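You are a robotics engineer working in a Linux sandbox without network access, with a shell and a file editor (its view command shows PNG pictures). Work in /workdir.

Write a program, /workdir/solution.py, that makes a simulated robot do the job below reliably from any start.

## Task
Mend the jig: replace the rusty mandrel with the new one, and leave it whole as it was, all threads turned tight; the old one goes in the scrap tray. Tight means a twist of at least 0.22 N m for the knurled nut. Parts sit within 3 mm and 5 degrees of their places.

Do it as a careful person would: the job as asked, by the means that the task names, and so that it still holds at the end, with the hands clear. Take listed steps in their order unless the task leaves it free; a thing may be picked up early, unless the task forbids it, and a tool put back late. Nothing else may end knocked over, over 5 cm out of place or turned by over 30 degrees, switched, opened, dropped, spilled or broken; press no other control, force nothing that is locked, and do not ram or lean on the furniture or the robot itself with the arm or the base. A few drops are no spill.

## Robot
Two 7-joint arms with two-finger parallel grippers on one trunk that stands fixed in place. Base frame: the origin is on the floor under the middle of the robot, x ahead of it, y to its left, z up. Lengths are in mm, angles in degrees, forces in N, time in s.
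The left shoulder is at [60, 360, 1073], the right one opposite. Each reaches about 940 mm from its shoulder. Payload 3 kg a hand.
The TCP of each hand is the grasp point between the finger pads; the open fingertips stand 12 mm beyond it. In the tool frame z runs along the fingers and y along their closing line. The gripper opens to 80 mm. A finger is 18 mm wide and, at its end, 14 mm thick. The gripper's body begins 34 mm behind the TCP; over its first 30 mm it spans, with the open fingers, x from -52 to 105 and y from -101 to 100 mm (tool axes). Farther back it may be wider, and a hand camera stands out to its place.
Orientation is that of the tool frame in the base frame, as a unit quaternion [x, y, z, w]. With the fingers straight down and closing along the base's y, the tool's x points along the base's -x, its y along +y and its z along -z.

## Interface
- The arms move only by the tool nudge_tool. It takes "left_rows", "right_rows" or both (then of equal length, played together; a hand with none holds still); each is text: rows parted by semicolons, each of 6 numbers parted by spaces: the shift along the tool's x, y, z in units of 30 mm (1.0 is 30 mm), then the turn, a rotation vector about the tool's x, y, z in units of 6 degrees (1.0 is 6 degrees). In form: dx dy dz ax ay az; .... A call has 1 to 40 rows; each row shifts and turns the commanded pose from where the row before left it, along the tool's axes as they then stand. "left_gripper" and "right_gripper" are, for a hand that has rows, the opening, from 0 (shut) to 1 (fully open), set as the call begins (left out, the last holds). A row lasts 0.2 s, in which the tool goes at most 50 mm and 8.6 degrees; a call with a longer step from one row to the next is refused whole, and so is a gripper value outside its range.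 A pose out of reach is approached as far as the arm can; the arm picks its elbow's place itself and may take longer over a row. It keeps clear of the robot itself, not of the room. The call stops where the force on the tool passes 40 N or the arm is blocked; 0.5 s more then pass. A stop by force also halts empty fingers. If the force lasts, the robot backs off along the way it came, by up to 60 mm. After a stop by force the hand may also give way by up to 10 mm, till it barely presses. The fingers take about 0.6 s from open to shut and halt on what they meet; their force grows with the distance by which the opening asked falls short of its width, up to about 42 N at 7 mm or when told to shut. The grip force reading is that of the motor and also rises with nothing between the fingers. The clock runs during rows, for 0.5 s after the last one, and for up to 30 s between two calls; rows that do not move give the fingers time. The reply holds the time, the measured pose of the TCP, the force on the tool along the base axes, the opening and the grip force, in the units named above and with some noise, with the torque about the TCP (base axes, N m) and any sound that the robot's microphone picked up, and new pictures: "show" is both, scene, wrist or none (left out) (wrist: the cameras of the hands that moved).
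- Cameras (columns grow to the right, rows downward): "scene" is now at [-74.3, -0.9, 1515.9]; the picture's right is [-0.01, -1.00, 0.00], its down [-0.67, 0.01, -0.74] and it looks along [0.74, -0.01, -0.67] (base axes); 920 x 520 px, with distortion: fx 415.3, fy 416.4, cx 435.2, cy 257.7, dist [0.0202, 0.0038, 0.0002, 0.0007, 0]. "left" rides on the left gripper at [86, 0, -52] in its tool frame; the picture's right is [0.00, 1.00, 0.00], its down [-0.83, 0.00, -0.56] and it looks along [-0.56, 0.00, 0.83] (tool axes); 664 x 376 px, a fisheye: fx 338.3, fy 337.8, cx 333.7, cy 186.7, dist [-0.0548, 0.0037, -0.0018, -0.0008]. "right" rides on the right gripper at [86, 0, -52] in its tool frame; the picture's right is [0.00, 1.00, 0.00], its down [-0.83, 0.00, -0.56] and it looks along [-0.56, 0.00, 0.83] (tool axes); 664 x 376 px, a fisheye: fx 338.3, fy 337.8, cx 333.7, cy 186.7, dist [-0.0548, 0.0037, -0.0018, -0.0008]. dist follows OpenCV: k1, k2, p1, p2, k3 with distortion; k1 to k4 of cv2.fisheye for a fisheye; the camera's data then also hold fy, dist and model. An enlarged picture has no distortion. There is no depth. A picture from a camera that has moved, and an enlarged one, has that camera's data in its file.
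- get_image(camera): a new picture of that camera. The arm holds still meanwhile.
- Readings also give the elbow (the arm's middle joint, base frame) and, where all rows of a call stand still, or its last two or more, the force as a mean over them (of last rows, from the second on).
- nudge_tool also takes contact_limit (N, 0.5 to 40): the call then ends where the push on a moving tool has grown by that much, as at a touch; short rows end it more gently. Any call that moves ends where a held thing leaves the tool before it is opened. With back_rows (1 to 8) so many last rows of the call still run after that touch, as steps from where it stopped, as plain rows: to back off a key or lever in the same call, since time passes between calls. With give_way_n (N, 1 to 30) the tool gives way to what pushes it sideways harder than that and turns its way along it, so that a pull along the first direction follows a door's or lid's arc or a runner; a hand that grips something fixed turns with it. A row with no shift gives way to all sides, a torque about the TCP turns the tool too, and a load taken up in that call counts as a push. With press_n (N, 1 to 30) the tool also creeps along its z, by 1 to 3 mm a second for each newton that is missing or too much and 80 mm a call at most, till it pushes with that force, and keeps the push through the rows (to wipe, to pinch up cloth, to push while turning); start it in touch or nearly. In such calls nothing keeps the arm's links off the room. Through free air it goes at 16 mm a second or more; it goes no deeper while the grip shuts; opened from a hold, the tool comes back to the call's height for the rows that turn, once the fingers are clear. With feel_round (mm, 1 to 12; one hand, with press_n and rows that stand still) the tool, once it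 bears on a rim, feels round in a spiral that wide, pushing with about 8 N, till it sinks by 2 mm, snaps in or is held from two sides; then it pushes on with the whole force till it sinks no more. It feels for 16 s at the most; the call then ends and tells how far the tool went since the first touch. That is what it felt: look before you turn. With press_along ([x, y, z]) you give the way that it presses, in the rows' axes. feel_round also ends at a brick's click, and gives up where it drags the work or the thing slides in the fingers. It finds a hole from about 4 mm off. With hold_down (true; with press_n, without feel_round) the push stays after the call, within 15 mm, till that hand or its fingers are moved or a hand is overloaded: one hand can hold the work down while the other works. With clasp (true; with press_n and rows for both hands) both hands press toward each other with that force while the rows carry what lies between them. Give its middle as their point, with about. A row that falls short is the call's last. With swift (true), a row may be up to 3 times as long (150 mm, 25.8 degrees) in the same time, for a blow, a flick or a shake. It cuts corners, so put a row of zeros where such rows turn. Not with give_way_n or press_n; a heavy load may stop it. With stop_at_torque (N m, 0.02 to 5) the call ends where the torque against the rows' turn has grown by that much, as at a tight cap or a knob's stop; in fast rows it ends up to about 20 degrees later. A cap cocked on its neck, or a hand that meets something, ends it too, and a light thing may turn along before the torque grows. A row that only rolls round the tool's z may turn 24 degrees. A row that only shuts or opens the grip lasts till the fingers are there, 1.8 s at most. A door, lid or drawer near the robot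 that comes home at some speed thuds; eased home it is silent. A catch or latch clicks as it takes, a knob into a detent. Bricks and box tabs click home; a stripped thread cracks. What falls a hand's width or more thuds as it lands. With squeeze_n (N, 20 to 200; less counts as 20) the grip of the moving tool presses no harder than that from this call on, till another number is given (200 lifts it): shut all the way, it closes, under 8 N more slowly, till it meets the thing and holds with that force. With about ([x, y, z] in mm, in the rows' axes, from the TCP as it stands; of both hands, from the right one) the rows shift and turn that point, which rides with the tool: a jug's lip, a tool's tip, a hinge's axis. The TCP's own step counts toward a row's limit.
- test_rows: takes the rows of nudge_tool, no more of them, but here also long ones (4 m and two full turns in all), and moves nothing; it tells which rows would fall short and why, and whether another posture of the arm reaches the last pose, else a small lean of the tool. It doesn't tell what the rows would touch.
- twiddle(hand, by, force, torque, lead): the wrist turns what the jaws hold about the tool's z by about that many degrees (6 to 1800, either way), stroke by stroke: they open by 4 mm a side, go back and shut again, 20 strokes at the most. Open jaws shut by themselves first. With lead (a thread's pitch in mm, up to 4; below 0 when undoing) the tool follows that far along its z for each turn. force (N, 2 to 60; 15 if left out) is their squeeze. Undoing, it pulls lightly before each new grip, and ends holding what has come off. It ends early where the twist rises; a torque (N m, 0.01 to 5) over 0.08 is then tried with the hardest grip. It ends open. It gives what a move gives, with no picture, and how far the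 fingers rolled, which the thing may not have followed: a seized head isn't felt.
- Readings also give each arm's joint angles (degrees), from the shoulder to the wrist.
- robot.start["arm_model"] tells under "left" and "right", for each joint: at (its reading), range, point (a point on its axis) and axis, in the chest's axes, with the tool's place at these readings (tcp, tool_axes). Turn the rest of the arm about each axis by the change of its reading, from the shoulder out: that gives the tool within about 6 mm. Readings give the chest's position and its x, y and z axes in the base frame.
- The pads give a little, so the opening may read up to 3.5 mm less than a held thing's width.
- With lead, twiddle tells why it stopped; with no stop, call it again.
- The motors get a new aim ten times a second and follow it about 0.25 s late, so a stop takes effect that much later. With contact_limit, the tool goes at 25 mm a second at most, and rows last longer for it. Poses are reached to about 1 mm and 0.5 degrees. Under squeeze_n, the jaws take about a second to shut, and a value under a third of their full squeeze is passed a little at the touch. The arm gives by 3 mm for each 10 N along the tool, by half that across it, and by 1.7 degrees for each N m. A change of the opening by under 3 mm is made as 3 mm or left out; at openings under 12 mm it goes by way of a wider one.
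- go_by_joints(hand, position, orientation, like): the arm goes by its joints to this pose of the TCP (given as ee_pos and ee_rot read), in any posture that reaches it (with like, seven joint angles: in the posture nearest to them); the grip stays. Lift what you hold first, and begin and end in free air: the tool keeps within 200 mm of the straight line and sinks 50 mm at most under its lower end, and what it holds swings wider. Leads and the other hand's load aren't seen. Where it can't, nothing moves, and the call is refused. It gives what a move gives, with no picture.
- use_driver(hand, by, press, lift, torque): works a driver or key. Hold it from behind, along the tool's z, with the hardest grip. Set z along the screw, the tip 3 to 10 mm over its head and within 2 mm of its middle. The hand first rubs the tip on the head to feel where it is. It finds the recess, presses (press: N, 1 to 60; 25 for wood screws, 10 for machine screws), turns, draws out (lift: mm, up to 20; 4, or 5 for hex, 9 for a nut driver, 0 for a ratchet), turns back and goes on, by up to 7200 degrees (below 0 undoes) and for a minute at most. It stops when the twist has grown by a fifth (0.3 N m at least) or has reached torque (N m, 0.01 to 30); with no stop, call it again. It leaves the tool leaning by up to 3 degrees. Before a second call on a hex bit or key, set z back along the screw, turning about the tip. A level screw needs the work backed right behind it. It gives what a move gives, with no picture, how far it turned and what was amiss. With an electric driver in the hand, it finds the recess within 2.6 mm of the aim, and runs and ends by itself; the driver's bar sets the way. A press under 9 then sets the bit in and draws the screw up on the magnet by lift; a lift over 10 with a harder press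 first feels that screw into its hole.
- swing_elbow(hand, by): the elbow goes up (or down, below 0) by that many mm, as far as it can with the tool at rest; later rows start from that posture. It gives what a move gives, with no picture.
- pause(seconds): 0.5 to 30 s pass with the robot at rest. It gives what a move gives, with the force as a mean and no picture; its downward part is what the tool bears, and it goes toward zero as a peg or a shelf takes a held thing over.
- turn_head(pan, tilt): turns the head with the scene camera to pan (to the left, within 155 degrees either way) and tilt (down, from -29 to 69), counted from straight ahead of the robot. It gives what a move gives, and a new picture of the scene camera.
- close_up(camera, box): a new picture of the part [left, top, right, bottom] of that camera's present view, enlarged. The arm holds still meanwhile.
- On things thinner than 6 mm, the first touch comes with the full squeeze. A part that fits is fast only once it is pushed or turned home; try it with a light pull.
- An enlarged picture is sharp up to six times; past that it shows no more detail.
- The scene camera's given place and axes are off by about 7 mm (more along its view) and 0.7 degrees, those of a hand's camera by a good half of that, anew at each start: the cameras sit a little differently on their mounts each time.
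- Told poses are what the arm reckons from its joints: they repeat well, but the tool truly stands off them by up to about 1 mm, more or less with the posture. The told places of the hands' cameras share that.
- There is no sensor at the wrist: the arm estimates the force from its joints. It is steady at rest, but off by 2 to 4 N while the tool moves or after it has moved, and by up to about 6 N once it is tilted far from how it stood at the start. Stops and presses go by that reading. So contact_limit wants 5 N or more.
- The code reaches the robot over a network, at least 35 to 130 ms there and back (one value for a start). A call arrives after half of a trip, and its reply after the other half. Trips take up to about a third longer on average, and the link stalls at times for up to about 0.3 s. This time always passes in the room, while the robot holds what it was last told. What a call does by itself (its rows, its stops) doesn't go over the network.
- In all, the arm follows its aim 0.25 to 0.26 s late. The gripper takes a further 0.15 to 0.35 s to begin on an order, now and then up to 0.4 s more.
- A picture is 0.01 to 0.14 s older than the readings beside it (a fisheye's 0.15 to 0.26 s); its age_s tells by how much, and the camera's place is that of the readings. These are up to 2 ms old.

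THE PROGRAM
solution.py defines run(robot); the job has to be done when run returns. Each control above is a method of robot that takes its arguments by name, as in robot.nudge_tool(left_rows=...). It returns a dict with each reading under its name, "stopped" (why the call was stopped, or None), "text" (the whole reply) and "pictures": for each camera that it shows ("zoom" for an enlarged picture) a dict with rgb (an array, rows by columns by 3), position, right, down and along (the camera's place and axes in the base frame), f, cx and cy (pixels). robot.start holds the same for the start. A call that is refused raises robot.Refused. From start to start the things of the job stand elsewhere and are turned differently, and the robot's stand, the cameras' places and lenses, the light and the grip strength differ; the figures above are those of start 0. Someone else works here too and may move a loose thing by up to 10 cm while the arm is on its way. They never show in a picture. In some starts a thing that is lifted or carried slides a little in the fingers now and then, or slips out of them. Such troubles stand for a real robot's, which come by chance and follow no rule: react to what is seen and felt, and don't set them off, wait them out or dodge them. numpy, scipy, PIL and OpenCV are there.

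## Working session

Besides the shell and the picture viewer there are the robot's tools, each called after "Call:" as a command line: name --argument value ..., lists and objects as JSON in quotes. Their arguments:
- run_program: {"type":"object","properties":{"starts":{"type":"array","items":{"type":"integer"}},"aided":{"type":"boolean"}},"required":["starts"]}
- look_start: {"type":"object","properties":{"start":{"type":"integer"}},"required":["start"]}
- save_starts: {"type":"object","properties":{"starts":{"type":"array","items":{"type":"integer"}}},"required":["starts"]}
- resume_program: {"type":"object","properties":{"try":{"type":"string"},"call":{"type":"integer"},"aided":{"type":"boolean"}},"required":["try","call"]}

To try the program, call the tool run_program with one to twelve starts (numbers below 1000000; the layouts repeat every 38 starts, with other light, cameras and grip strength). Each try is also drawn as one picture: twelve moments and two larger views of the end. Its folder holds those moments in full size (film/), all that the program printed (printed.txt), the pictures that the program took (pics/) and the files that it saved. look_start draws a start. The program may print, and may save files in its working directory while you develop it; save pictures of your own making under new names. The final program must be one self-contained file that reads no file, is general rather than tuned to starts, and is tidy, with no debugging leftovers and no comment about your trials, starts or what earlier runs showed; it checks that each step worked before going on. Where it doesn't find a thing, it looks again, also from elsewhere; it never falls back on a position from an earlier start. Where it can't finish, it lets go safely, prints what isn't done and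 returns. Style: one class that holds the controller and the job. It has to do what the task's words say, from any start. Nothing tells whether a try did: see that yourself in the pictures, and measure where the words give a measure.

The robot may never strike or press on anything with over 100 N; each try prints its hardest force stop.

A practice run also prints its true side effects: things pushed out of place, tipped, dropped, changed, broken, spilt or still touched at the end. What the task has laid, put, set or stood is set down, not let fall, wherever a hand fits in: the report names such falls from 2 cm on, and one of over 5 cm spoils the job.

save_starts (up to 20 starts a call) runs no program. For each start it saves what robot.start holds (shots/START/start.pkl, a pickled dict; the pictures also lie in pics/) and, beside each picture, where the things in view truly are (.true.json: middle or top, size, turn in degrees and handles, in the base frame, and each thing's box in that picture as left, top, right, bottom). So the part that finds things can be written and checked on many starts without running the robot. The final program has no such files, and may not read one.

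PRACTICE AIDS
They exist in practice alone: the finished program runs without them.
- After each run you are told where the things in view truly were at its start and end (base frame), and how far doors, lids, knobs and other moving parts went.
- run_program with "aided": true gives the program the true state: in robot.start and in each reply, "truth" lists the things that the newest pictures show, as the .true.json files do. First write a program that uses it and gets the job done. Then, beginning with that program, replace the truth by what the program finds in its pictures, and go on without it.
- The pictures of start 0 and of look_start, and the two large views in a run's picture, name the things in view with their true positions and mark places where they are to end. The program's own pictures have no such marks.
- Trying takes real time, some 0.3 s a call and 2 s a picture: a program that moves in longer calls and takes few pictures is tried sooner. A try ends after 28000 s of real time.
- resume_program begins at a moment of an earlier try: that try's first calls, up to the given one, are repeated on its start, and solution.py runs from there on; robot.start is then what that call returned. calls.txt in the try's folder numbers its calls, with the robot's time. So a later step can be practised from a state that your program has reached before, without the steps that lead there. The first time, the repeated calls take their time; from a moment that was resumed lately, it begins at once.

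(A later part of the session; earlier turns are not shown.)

View /tmp/m.jpg

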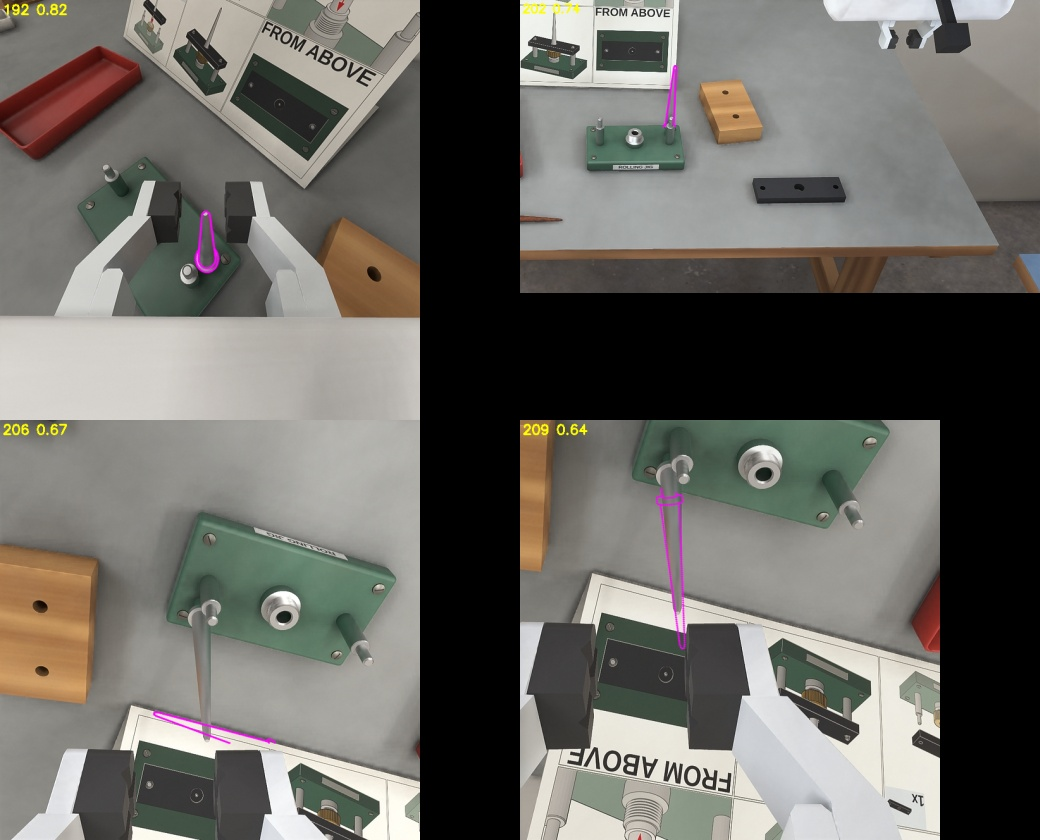

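```bash
cd /workdir && wc -l src/*.py && cat src/a_geometry.py src/b_vision.py
```

```text
  317 src/a_geometry.py
  276 src/b_vision.py
   90 src/c_arm.py
 1012 src/d_job.py
 1695 total
"""Mends the rolling jig: the rusty mandrel goes in the scrap tray, the new one in its place.

Things are found by fitting their outlines to the pictures. Grips, free places on the bench and
ways are chosen with models of the arms and hands. Lengths are in mm and angles in degrees; a
pose is a 4 x 4 matrix in the base frame.
"""
import functools
import itertools
from collections import Counter, namedtuple

import cv2
import numpy as np
from scipy.ndimage import maximum_filter1d
from scipy.spatial import ConvexHull
from scipy.spatial.transform import Rotation

# ---------------------------------------------------------------------------------- geometry

X, Y, Z = np.eye(3)


def unit(vector):
    return np.asarray(vector, float) / np.linalg.norm(vector)


def turn(vector):
    """The rotation matrix of a rotation vector."""
    return cv2.Rodrigues(np.radians(np.asarray(vector, float)))[0]


def turn_vector(rotation):
    return Rotation.from_matrix(rotation).as_rotvec(degrees=True)


def pose(position=(0, 0, 0), rotation=np.eye(3)):
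    result = np.eye(4)
    result[:3, :3], result[:3, 3] = rotation, position
    return result


def turned(vector):
    return pose(rotation=turn(vector))


def apply(place, points):
    return np.asarray(points, float) @ place[:3, :3].T + place[:3, 3]


def shifted(place, shift, by=(0, 0, 0)):
    """The pose, shifted and turned about its own origin, both along the base axes."""
    return pose(place[:3, 3] + shift, turn(by) @ place[:3, :3])


def offset(start, end):
    """The shift and the turn that lead from one pose to another."""
    return end[:3, 3] - start[:3, 3], turn_vector(end[:3, :3] @ start[:3, :3].T)


def apart(start, end):
    """The distance and the angle between two poses."""
    return np.linalg.norm(offset(start, end), axis=1)


def nearest(places, place):
    return min(places, key=lambda other: apart(place, other)[1])


def heading(azimuth):
    return turn(azimuth * Z) @ X


def level(place):
    """The pose without its tilt."""
    return pose(place[:3, 3], turn(np.degrees(np.arctan2(place[1, 0], place[0, 0])) * Z))


def pointing(azimuth, dip):
    """Tool axes with the fingers dipped along a heading and the camera on top or ahead."""
    return turn(azimuth * Z) @ turn(dip * Y) @ np.column_stack([Z, -Y, X])


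def line(start, end, mm, degrees=8.0):
    """Poses that lead evenly from one pose to another, without the first."""
    shift, by = offset(start, end)
    count = int(np.ceil(max(np.linalg.norm(shift) / mm, np.linalg.norm(by) / degrees, 1)))
    return [shifted(start, shift * k / count, by * k / count) for k in range(1, count + 1)]


def through(corners, mm, degrees=8.0):
    return [place for a, b in zip(corners, corners[1:]) for place in line(a, b, mm, degrees)]


def rows_of(way):
    """The text of the rows that lead from the first pose through the others."""
    steps = [np.linalg.inv(a) @ b for a, b in zip(way, way[1:])]
    rows = [np.r_[step[:3, 3] / 30, turn_vector(step[:3, :3]) / 6] for step in steps]
    return ";".join(" ".join(f"{value:.5f}" for value in row) for row in rows)


def doubt_of(mm, height, tilt, yaw):
    """The covariance of a shift and a turn."""
    return np.diag(np.square([mm, mm, height, tilt, tilt, yaw]))


def moves_about(pivot, axes, place):
    """Columns that tell how unit shifts along axes, and turns about them at a pivot, move a pose."""
    swing = np.radians(np.cross(axes.T, place[:3, 3] - pivot).T)
    return np.block([[axes, swing], [0 * axes, axes]])


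# ------------------------------------------------------------------------------------ shapes

# A shape is a list of convex pieces. A hue weighs a picture's channels so that the piece stands
# out; steel has none, and any edge counts for it.
Piece = namedtuple("Piece", "points planes hue")
GREEN, RED, RUST = (-1.6, 1.6, 0, 0), (1, -1, 0, 0), (-0.7, 0.7, -0.7, -1.1)
WOOD, BRASS, STEEL = (1.2, 0, -1.2, 0), (0.4, 0.4, -0.8, 0), (0, 0, 0, 0)
BLACK, WHITE, SLATE = (-0.4, -0.4, -0.4, 0), (0.4, 0.4, 0.4, 0), (-0.4, -0.4, -0.4, -0.8)


def piece(hue, points):
    points = np.unique(np.round(points, 4), axis=0)
    return Piece(points, np.unique(ConvexHull(points).equations.round(5), axis=0), hue)


def box(hue, x, y, z):
    return piece(hue, list(itertools.product(x, y, z)))


def lathe(hue, *profile, y=0.0):
    """A round piece about z, from pairs of height and radius."""
    ring = np.array([heading(azimuth) for azimuth in range(0, 360, 12)])
    return piece(hue, np.vstack([ring * radius + (0, y, z) for z, radius in profile]))


def slab(hue, length, width, corner, *profile):
    """A block with round corners, from pairs of height and how far its side stands back there."""
    points = []
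    for quarter, signs in enumerate([(1, 1, 0), (-1, 1, 0), (-1, -1, 0), (1, -1, 0)]):
        centre = np.multiply(signs, (length / 2 - corner, width / 2 - corner, 0))
        points += [centre + (corner - back) * heading(90 * quarter + azimuth) + z * Z
                   for azimuth in (0, 30, 60, 90) for z, back in profile]
    return piece(hue, points)


def placed(shape, place):
    """The pieces of a shape, moved to a pose."""
    back = np.linalg.inv(place)
    return [Piece(apply(place, part.points), part.planes @ back, part.hue) for part in shape]


def skin(shape):
    """Points all over a shape's surface, at most 6 mm apart."""
    points = []
    for part in shape:
        limits = zip(part.points.min(axis=0), part.points.max(axis=0))
        ticks = [np.linspace(a, b, 2 * int(np.ceil((b - a) / 12)) + 1) for a, b in limits]
        grid = np.stack(np.meshgrid(*ticks), -1).reshape(-1, 3)
        depth = (grid @ part.planes[:, :3].T + part.planes[:, 3]).max(axis=1)
        points += [grid[(depth < 0.5) & (depth > -4)], part.points[::3]]
    return np.vstack(points)


def lowest(shape, places):
    """The height of a shape's lowest point at one pose or at many."""
    points = np.vstack([part.points for part in shape])
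    return (places[..., 2, :3] @ points.T).min(axis=-1) + places[..., 2, 3]


def gap(shape, place, points):
    """How far the points stay from a shape at a pose, counted up to 30."""
    local, least = apply(np.linalg.inv(place), points), 30.0

    def within(corners):
        inside = (local > corners.min(axis=0) - least) & (local < corners.max(axis=0) + least)
        return local[inside.all(axis=1)]

    local = within(np.vstack([part.points for part in shape]))
    for part in shape:
        depths = within(part.points) @ part.planes[:, :3].T + part.planes[:, 3]
        least = depths.max(axis=1).min(initial=least)
    return least


def mandrel(hue):
    taper = zip(np.linspace(-43.7, 63.2, 7), np.linspace(6.8, 1.8, 7))
    return [lathe(hue, *taper, (66, 1.1)), lathe(hue, (-48, 9), (-43.7, 9)),
            lathe(hue, (-66, 5), (-48, 5))]


PALM = piece(WHITE, [(side * x, y, z) for side in (1, -1) for y in (-102, 102)
                     for x, z in ((22, -34), (32, -55), (32, -103))])


def fingers(width, sides):
    """The slanted parts of the fingers, between the pads and the gripper's body."""
    return [piece(WHITE, [(x, side * (width / 2 + y), z) for x in sides
                          for y, z in ((7, -6), (17, -6), (14, -34), (31, -34))])
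            for side in (1, -1)]


@functools.cache
def hand_shape(width):
    """The pads, then the fingers, the gripper's body, the wrist and the camera on its stalk."""
    cube = [box(BLACK, *[(-13.7, 13.7)] * 3)]
    return [*[box(BLACK, (-9, 9), side * (width / 2 + np.array([0, 14])), (-7, 12))
              for side in (1, -1)],
            *fingers(width, (-10, 10)), PALM, box(BLACK, (-52, -30), (-18, 18), (-68, -34)),
            lathe(WHITE, (-230, 50), (-103, 50)),
            piece(BLACK, [(x, y, z + dz) for x, z in ((25, -97), (78, -62))
                          for y in (-10, 10) for dz in (-12, 12)]),
            *placed(cube, pose((86, 0, -52), turn(-34 * Y)))]


def swept_hand(width):
    """The room that a hand needs to come or leave along its fingers."""
    return [part for back in (0, 0.5, 1)
            for part in placed(hand_shape(width), pose(-back * STANDOFF * Z))]


def pad_marks(width):
    """The dark pads and their white shells, in the tool frame."""
    return [box(hue, x, side * (width / 2 + np.array(y)), (-6.3, 9.6)) for side in (1, -1)
            for hue, x, y in [(BLACK, (-7, 9.3), (-0.2, 9.5)), (WHITE, (8.3, 9.3), (9.5, 14.5))]]


def finger_cover(width, thickness):
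    """What the fingers hide, with the pads counted up to that thickness."""
    return [box(BLACK, (-12, 11), side * (width / 2 + np.array([-1.5, thickness])), (-6, 11))
            for side in (1, -1)] + fingers(width, (-12, 11)) + [PALM]


# The jig, the holder and the tray have their origins on the bench, the parts in their middles.
# The jig's x points away from the robot and its y along the row of posts.
SHAPES = {
    "jig": [slab(GREEN, 84.3, 150, 3.7, (0, 3.6), (1, 1), (3.6, 0), (16.4, 0), (19, 1), (20, 3.6)),
            lathe(STEEL, (20, 14), (29.5, 14)), lathe(STEEL, (29.5, 9.9), (42.2, 9.9)),
            *[lathe(STEEL, (20, 6.5), (56, 6.5), y=y) for y in (-54, 54)],
            *[lathe(STEEL, (56, 3.45), (71, 3.45), (72, 2.45), y=y) for y in (-54, 54)]],
    "holder": [box(WOOD, (-60, 60), (-35, 35), (0, 30))],
    "tray": [slab(RED, 190.3, 100.3, 8.2, (0, 2), (28, 0))],
    "rest": [box(SLATE, (-20, 20), (-64, 64), (-6, 6))],
    "nut": [lathe(BRASS, (-8, 17.7), (8, 17.7))],
    "old": mandrel(RUST),
    "new": mandrel(STEEL),
}
SEATS = {"rest": 62, "nut": 44, "old": 90, "new": 90}    # the heights of the parts' middles
STACK = {name: pose(SEATS[name] * Z) for name in ("rest", "nut", "old")}
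SHAPES["whole"] = sum((placed(SHAPES[name], STACK[name]) for name in STACK), SHAPES["jig"])
SKINS = {name: skin(shape) for name, shape in SHAPES.items()}
FULL_TRAY = SKINS["tray"]
SKINS["tray"] = FULL_TRAY[(np.abs(FULL_TRAY[:, :2]) > (88, 44)).any(axis=1) | (FULL_TRAY[:, 2] < 1)]
NAMES = {"whole": "jig", "jig": "jig", "holder": "mandrel holder", "tray": "scrap tray",
         "rest": "paper rest", "nut": "knurled nut", "old": "rusty mandrel", "new": "new mandrel"}
BENCH_HEIGHT = 720
STANDOFF = 45
WORKING_ROOM = [box(STEEL, (-130, 50), (-70, 70), (0, 300))]
HOLDER_SEATS = [pose((x, 0, 78)) for x in (-30, 30)]
TRAY_FLOOR = 4
THREAD_LENGTH = 6

LYING = pose(6 * Z, turn(93.85 * Y))
STANCES = {"jig": [pose()], "holder": [pose()], "tray": [pose()], "rest": [pose(6 * Z)],
           "nut": [pose(8 * Z), pose(17.7 * Z, turn(90 * Y))],
           "old": [LYING, pose(66 * Z)], "new": [LYING, pose(66 * Z)]}


def yaws_of(name, stance):
    """The turns in which to search for a thing in a stance."""
    if name not in ("nut", "old", "new"):
        return range(-90, 90, 5)
    return range(0, 360, 5) if abs(stance[2, 2]) < 0.5 else [0]


def grip_at(point, azimuth, dip):
    """The tool's pose with the middle of the pads at a point."""
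    return pose(point, pointing(azimuth, dip)) @ pose(-3 * Z)


# widths: what the fingers read on the part. laid: the poses in which it can be set on the bench.
# grips: poses of the tool in its frame. Both come with costs, the best first.
Part = namedtuple("Part", "opening widths laid grips")
MANDREL = Part(30, (2.5, 15), [(0, LYING)],
               [(0, grip_at((0, 0, 8), 0, 5)), (6, grip_at((0, 0, 8), 0, 16)),
                (12, grip_at((0, 0, -18), 0, 6)),
                (18, grip_at((0, 0, -18), 0, -4) @ turned(180 * Z))])
NUT_GRIP = grip_at((-2, 0, 3), 0, 20)
PARTS = {
    "rest": Part(50, (35, 43), [(0, pose(6 * Z))],
                 [(cost, turned(end * Z) @ grip_at(point, 90, dip)) for cost, point, dip in (
                     (0, (0, 47, 6.7), 112), (6, (0, 0, 5), 90), (12, (0, 45, 5), 90))
                  for end in (0, 180)]),
    "nut": Part(43, (30, 38), [(0, pose(8 * Z)), (10, pose(15 * Z, turn(25 * Y)))],
                [(0, NUT_GRIP), (6, grip_at((-1, 0, 7), 0, 46)), (12, grip_at((0, 0, 7), 0, 85))]),
    "old": MANDREL,
    "new": MANDREL,
}
TAPER = 10.7     # mm along a mandrel for each mm of its width


def alike(name, place):
    """The poses in which a part is the same. A round one that lies has its x downward."""
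    if name == "rest":
        return [place]
    axis = place[:3, 2]
    across = unit(np.cross(axis, X if abs(axis[2]) > 0.8 else -Z))
    frame = pose(place[:3, 3], np.column_stack([np.cross(across, axis), across, axis]))
    return [frame @ turned(roll * Z) for roll in range(0, 360, 5)]


def over_ground(name, places, grip):
    """The tool's poses for a grip, raised where the fingertips would come lower than the part."""
    tools = places @ grip
    depths = lowest(SHAPES[name], places) - lowest(hand_shape(PARTS[name].opening)[:2], tools)
    lifts = np.maximum(0, depths + 1.2)
    tools[..., 2, 3] += lifts
    return tools, lifts


# ------------------------------------------------------------------------------------ vision

# A picture without distortion: its channels, the camera's pose, its focal length and its centre.
View = namedtuple("View", "image eye focal centre")
Match = namedtuple("Match", "place doubt quality score")


def channels(rgb):
    """Log red, green and blue, and how much more or less red than rust each pixel is."""
    logs = np.log(np.float32(rgb) + 15)
    return np.dstack([logs, np.abs(logs[..., 0] - logs[..., 1] - 0.42)])


def eye_of(picture):
    axes = np.column_stack([picture["right"], picture["down"], picture["along"]])
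    return pose(picture["position"], Rotation.from_matrix(axes).as_matrix())


def box_round(lens, points):
    """The part of a camera's own picture that holds points given in the camera's frame."""
    across = np.linalg.norm(points[:, :2], axis=1, keepdims=True) + 1e-9
    angles = np.arctan2(across, points[:, 2:])
    radii = angles + lens["dist"][0] * angles ** 3 if lens["model"] == "fisheye" else np.tan(angles)
    pixels = lens["f"] * radii * points[:, :2] / across + (lens["cx"], lens["cy"])
    size = np.array(lens["rgb"].shape[1::-1])
    low = np.clip(pixels.min(axis=0) - 22, 0, size - 90)
    return np.r_[low, np.clip(pixels.max(axis=0) + 22, low + 90, size)].astype(int).tolist()


def project(view, points):
    """The pixels and the depths of points."""
    local = (np.asarray(points, float) - view.eye[:3, 3]) @ view.eye[:3, :3]
    return view.focal * local[..., :2] / np.maximum(local[..., 2:], 1) + view.centre, local[..., 2]


def framed(view, pixels, margin):
    return ((pixels > margin) & (pixels < np.subtract(view.image.shape[1::-1], margin))).all(-1)


def hidden(eye, points, pieces):
    """Which points lie in or behind one of the pieces."""
    result = np.zeros(len(points), bool)
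    for blocker in pieces:
        start = blocker.planes[:, :3] @ eye + blocker.planes[:, 3] + 0.15
        rate = (points - eye) @ blocker.planes[:, :3].T
        cross = -start / np.where(np.abs(rate) < 1e-9, 1e-9, rate)
        enter = np.where(rate < 0, cross, 0).max(axis=1)
        result |= enter < np.minimum(np.where(rate >= 0, cross, 1).min(axis=1), 1)
    return result


def outline(view, pieces, blockers, count=260):
    """Visible points on the outlines of the pieces, outward normals, hues and the length in px."""
    points, normals, hues = [np.zeros((0, 3))], [np.zeros((0, 2))], [np.zeros((0, 4))]
    for part in pieces:
        corners = part.points[project(view, part.points)[1] > 15]
        if len(corners) < 4:
            continue
        pixels = project(view, corners)[0]
        order = cv2.convexHull(pixels.astype(np.float32), returnPoints=False).ravel()
        after = np.roll(order, -1)
        sides = pixels[after] - pixels[order]
        lengths = np.linalg.norm(sides, axis=1) + 1e-9
        ends = np.cumsum(lengths)
        marks = np.arange(0.5, ends[-1], 1.5)
        side = np.searchsorted(ends, marks)
        share = ((ends[side] - marks) / lengths[side])[:, None]
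        points.append(share * corners[order[side]] + (1 - share) * corners[after[side]])
        normals.append(sides[side, ::-1] * (1, -1) / lengths[side, None])
        hues.append(np.tile(part.hue, (len(side), 1)))
    points, normals, hues = np.vstack(points), np.vstack(normals), np.vstack(hues)
    keep = np.flatnonzero(framed(view, project(view, points)[0], 6))
    stride = max(1, len(keep) // count)
    keep = keep[::stride][~hidden(view.eye[:3, 3], points[keep[::stride]], [*pieces, *blockers])]
    return points[keep], normals[keep], hues[keep], 1.5 * stride * len(keep)


def sample(image, pixels):
    pixels = pixels.astype(np.float32)
    return cv2.remap(image, pixels[..., 0], pixels[..., 1], cv2.INTER_LINEAR,
                     borderMode=cv2.BORDER_REPLICATE)


def contrast(image, pixels, normals, hues, gap):
    """How well the step across each pixel suits an outline of that hue."""
    step = sample(image, pixels - gap * normals) - sample(image, pixels + gap * normals)
    any_edge = 2 * np.abs(step[..., :3]).max(axis=-1)
    return np.where(np.any(hues, axis=-1), (step * hues).sum(axis=-1), any_edge)


def motion(view, points, origin):
    """How the points' pixels move with a shift and a turn about the origin: n x 2 x 6."""
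    pixels = project(view, points)[0]
    moves = [*np.eye(3), *[np.radians(np.cross(axis, points - origin)) for axis in np.eye(3)]]
    return np.stack([project(view, points + 0.01 * move)[0] - pixels for move in moves], -1) / 0.01


def match(view, shape, guess, errors, blockers=()):
    """Fits a shape's outline to a picture.

    The columns of errors are the ways in which the guess may be off (a shift and a turn, one
    standard deviation each). The quality is the share of the outline that lies on an edge. The
    score is for choosing among fits: it also counts the outline's length and a fit's oddness.
    """
    random, failed = np.random.default_rng(0), Match(guess, errors @ errors.T, 0.0, 0.0)
    blurred = functools.cache(lambda blur: cv2.GaussianBlur(view.image, (0, 0), blur))

    def edges_at(weights):
        place = shifted(guess, *np.split(errors @ weights, 2))
        points, normals, hues, length = outline(view, placed(shape, place), blockers)
        slope = motion(view, points, place[:3, 3]) @ errors
        return *project(view, points), normals, hues, slope, length

    def jump(weights, spread):
        pixels, _, normals, hues, slope, _ = edges_at(weights)
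        if len(pixels) < 25:
            return weights
        tries = random.normal(0, spread, (1000, 6)) * (np.arange(1000) > 0)[:, None]
        moves = (tries @ slope.reshape(-1, 6).T).reshape(1000, -1, 2)
        blur = float(np.clip(np.round(moves.std() / 9), 0.8, 6))
        steps = contrast(blurred(blur), pixels + moves, normals, hues, 1.2 * blur)
        sizes = (pixels + moves).std(axis=1).sum(axis=1) / pixels.std(axis=0).sum()
        scores = np.tanh(steps / 0.25).mean(axis=1) * np.minimum(1, sizes) ** 0.5
        return weights + tries[(scores - 0.003 * ((weights + tries) ** 2).sum(axis=1)).argmax()]

    def settle(weights):
        for reach in (7, 5, 3, 3):
            pixels, depths, normals, hues, slope, length = edges_at(weights)
            if len(pixels) < 25:
                return failed
            shifts = np.arange(-reach - 1, reach + 1.1, 0.25)[:, None]
            steps = contrast(blurred(0.8), pixels + shifts[..., None] * normals, normals, hues, 1.2)
            best = (steps * np.exp(-0.5 * (shifts / (1.5 * reach)) ** 2)).argmax(axis=0)
            misses, strengths = shifts[best, 0], steps[best, np.arange(len(best))]
            noise, clear = np.hypot(0.35, 0.2 * view.focal / depths), strengths > 0.09
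            rows, change = np.einsum("ni,nij->nj", normals, slope), np.zeros(6)
            for _ in range(4):
                left = (misses - rows @ change) / noise
                trust = clear * np.tanh(strengths / 0.2) / (1 + (left / 1.5) ** 2) / noise ** 2
                trust *= min(1, 50 / len(pixels))
                spread = np.linalg.inv(rows.T @ (trust[:, None] * rows) + np.eye(6))
                change = spread @ (rows.T @ (trust * misses) - weights)
            weights = weights + change
        quality = np.mean(clear & (np.abs(left) < 2.5))
        score = length * (quality - 0.35) * np.exp(-weights @ weights / 100)
        return Match(shifted(guess, *np.split(errors @ weights, 2)), errors @ spread @ errors.T,
                     quality, score)

    best = failed
    for k, spreads in enumerate([(0.4, 0.15), (1.2, 0.5, 0.2, 0.1), *[(2, 1, 0.4, 0.15)] * 3]):
        found = settle(functools.reduce(jump, spreads, np.zeros(6)))
        best = max(best, found, key=lambda found: found.score)
        if k and best.quality > 0.85:
            break
    return best


CELL = 2.0


def overhead(view, centre, half):
    """The picture, redrawn on a square of the level plane about a centre, and what it covers."""
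    eye = pose(view.eye[:3, 3], np.column_stack([X, -Y, -Z]))
    corner = centre + (-half, half, 0)
    top = View(None, eye, (eye[2, 3] - centre[2]) / CELL, np.zeros(2))
    ticks = np.arange(0, 2 * half, CELL)
    grid = corner + ticks[None, :, None] * X - ticks[:, None, None] * Y
    pixels = project(view, grid)[0]
    image = sample(cv2.GaussianBlur(view.image, (0, 0), 1), pixels)
    return top._replace(image=image, centre=-project(top, corner)[0]), grid, framed(view, pixels, 4)


def hull_of(pixels):
    return cv2.convexHull(np.round(pixels).astype(np.int32))


def search(view, shape, stances, centre, half, known=()):
    """The likeliest poses of a shape that stands anywhere on a square of a level plane.

    The outlines of known pieces don't count.
    """
    top, grid, covered = overhead(view, centre, half + 200)
    hulls = [hull_of(project(top, part.points)[0]) for part in known]
    covered = cv2.polylines(np.uint8(covered), hulls, True, 0, 4)
    shape = [part for part in shape if part.hue == shape[0].hue]
    cells = project(top, grid)[0]
    edges = [np.tanh(contrast(top.image, cells, heading(azimuth)[:2], shape[0].hue, 1.2) / 0.25)
             .astype(np.float32) * covered for azimuth in range(0, 360, 20)]
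    found = []
    for stance in stances:
        tall = np.ptp(np.vstack([part.points for part in placed(shape, stance)])[:, 2])
        reach = int(np.clip(4 * top.focal / tall, 8, 45))
        ticks = np.arange(-half, half, 2 * reach * CELL) + reach * CELL
        for x, y in itertools.product(ticks, ticks):
            place = shifted(stance, centre + (x, y, 0))
            if not framed(view, project(view, place[:3, 3])[0], -100):
                continue
            points, normals, *_ = outline(top, placed(shape, place), [], 50)
            pixels = project(top, points)[0].round().astype(int)
            if len(pixels) < 10 or not framed(top, pixels, reach + 1).all():
                continue
            sides = np.round(np.degrees(np.arctan2(*normals.T[::-1])) / 20).astype(int)
            scores = sum(edges[side][v - reach:v + reach + 1, u - reach:u + reach + 1]
                         for (u, v), side in zip(pixels, sides)) / len(pixels)
            v, u = np.subtract(np.unravel_index(scores.argmax(), scores.shape), reach)
            scale = project(top, place[:3, 3])[1] / top.focal
            found.append((scores.max(), shifted(place, scale * np.array([u, -v, 0]))))
    best = []
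    for _, place in sorted(found, key=lambda item: -item[0]):
        if len(best) < 40 and all(apart(place, other)[0] > 15 or place[:3, 2] @ other[:3, 2] < 0.8
                                  for other in best):
            best.append(place)
    return best


def looks_bright(view, place):
    """Whether a mandrel at that place would be of bare steel: neither coloured nor black."""
    pixels = project(view, apply(place, np.outer(np.linspace(-40, 50, 20), Z)))[0]
    colours = sample(view.image, pixels[None])[0, :, :3]
    return np.median(np.ptp(colours, axis=1)) < 0.35 and np.median(colours) > 4.3


# Points on the bench's plane, masks of where it is bare and where it is known, and points in walls.
Bench = namedtuple("Bench", "grid free ground walls")


def painted(size, outlines):
    """A mask that holds the convex hulls of sets of pixels."""
    mask = np.zeros(size, np.uint8)
    for pixels in outlines:
        cv2.fillConvexPoly(mask, hull_of(pixels), 1)
    return mask


def bench_map(view, centre, pieces):
    """The bare bench about a centre, and walls round all that stands on it but the pieces."""
    top, grid, covered = overhead(view, centre, 540)
    known = painted(covered.shape, [project(top, part.points)[0] for part in pieces])
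    known = cv2.dilate(known, np.ones((31, 31))) > 0
    near = covered & ~known & (np.linalg.norm(grid - centre, axis=-1) < 200)
    tint = (cv2.GaussianBlur(top.image, (0, 0), 1) - np.median(top.image[near], axis=0))[..., :3]
    shade = tint.mean(axis=-1)
    step = cv2.morphologyEx(shade, cv2.MORPH_GRADIENT, np.ones((3, 3)))
    bare = covered & (np.ptp(tint, axis=-1) < 0.12) & (np.abs(shade) < 0.5) & (step < 0.07)
    bare = cv2.morphologyEx(np.uint8(bare), cv2.MORPH_OPEN, np.ones((9, 9)))
    regions = cv2.connectedComponents(bare, connectivity=4)[1]
    free = np.uint8(regions == np.bincount(regions[near & (bare > 0)]).argmax())
    spanned = cv2.erode(painted(free.shape, [cv2.findNonZero(free)]), np.ones((25, 25)))
    border = grid[(spanned & cv2.dilate(free, np.ones((3, 3))) > free) & ~known][::4]
    walls = np.vstack([border + z * Z for z in range(10, 260, 20)])
    return Bench(grid, free, cv2.dilate(free, np.ones((11, 11))) | known, walls)


def cells_of(bench, points):
    return (points - bench.grid[0, 0])[..., :2] * (1, -1) / CELL


def over_bench(bench, point):
    return sample(bench.ground, cells_of(bench, point[None, None])).any()


def free_places(bench, pieces, name, stance, bias, roomy):
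    """Poses of a part on the bare bench, each with a cost. A margin of roomy costs nothing."""
    taken = painted(bench.free.shape, [cells_of(bench, part.points) for part in pieces])
    room = cv2.distanceTransform(np.uint8(bench.free > taken), cv2.DIST_L2, 5) * CELL
    centres, found = bench.grid[::8, ::8][room[::8, ::8] > 15], []
    for yaw in range(0, 360, 15):
        place = turned(yaw * Z) @ stance
        points = centres[:, None] + apply(place, SKINS[name][::7])
        margins = sample(room, cells_of(bench, points)).min(axis=1)
        costs = bias(centres) + np.interp(margins, (8, roomy), (22, 0), np.inf)
        found += [(costs[k], shifted(place, centres[k]))
                  for k in np.argsort(costs)[:25] if costs[k] < np.inf]
    return found
```

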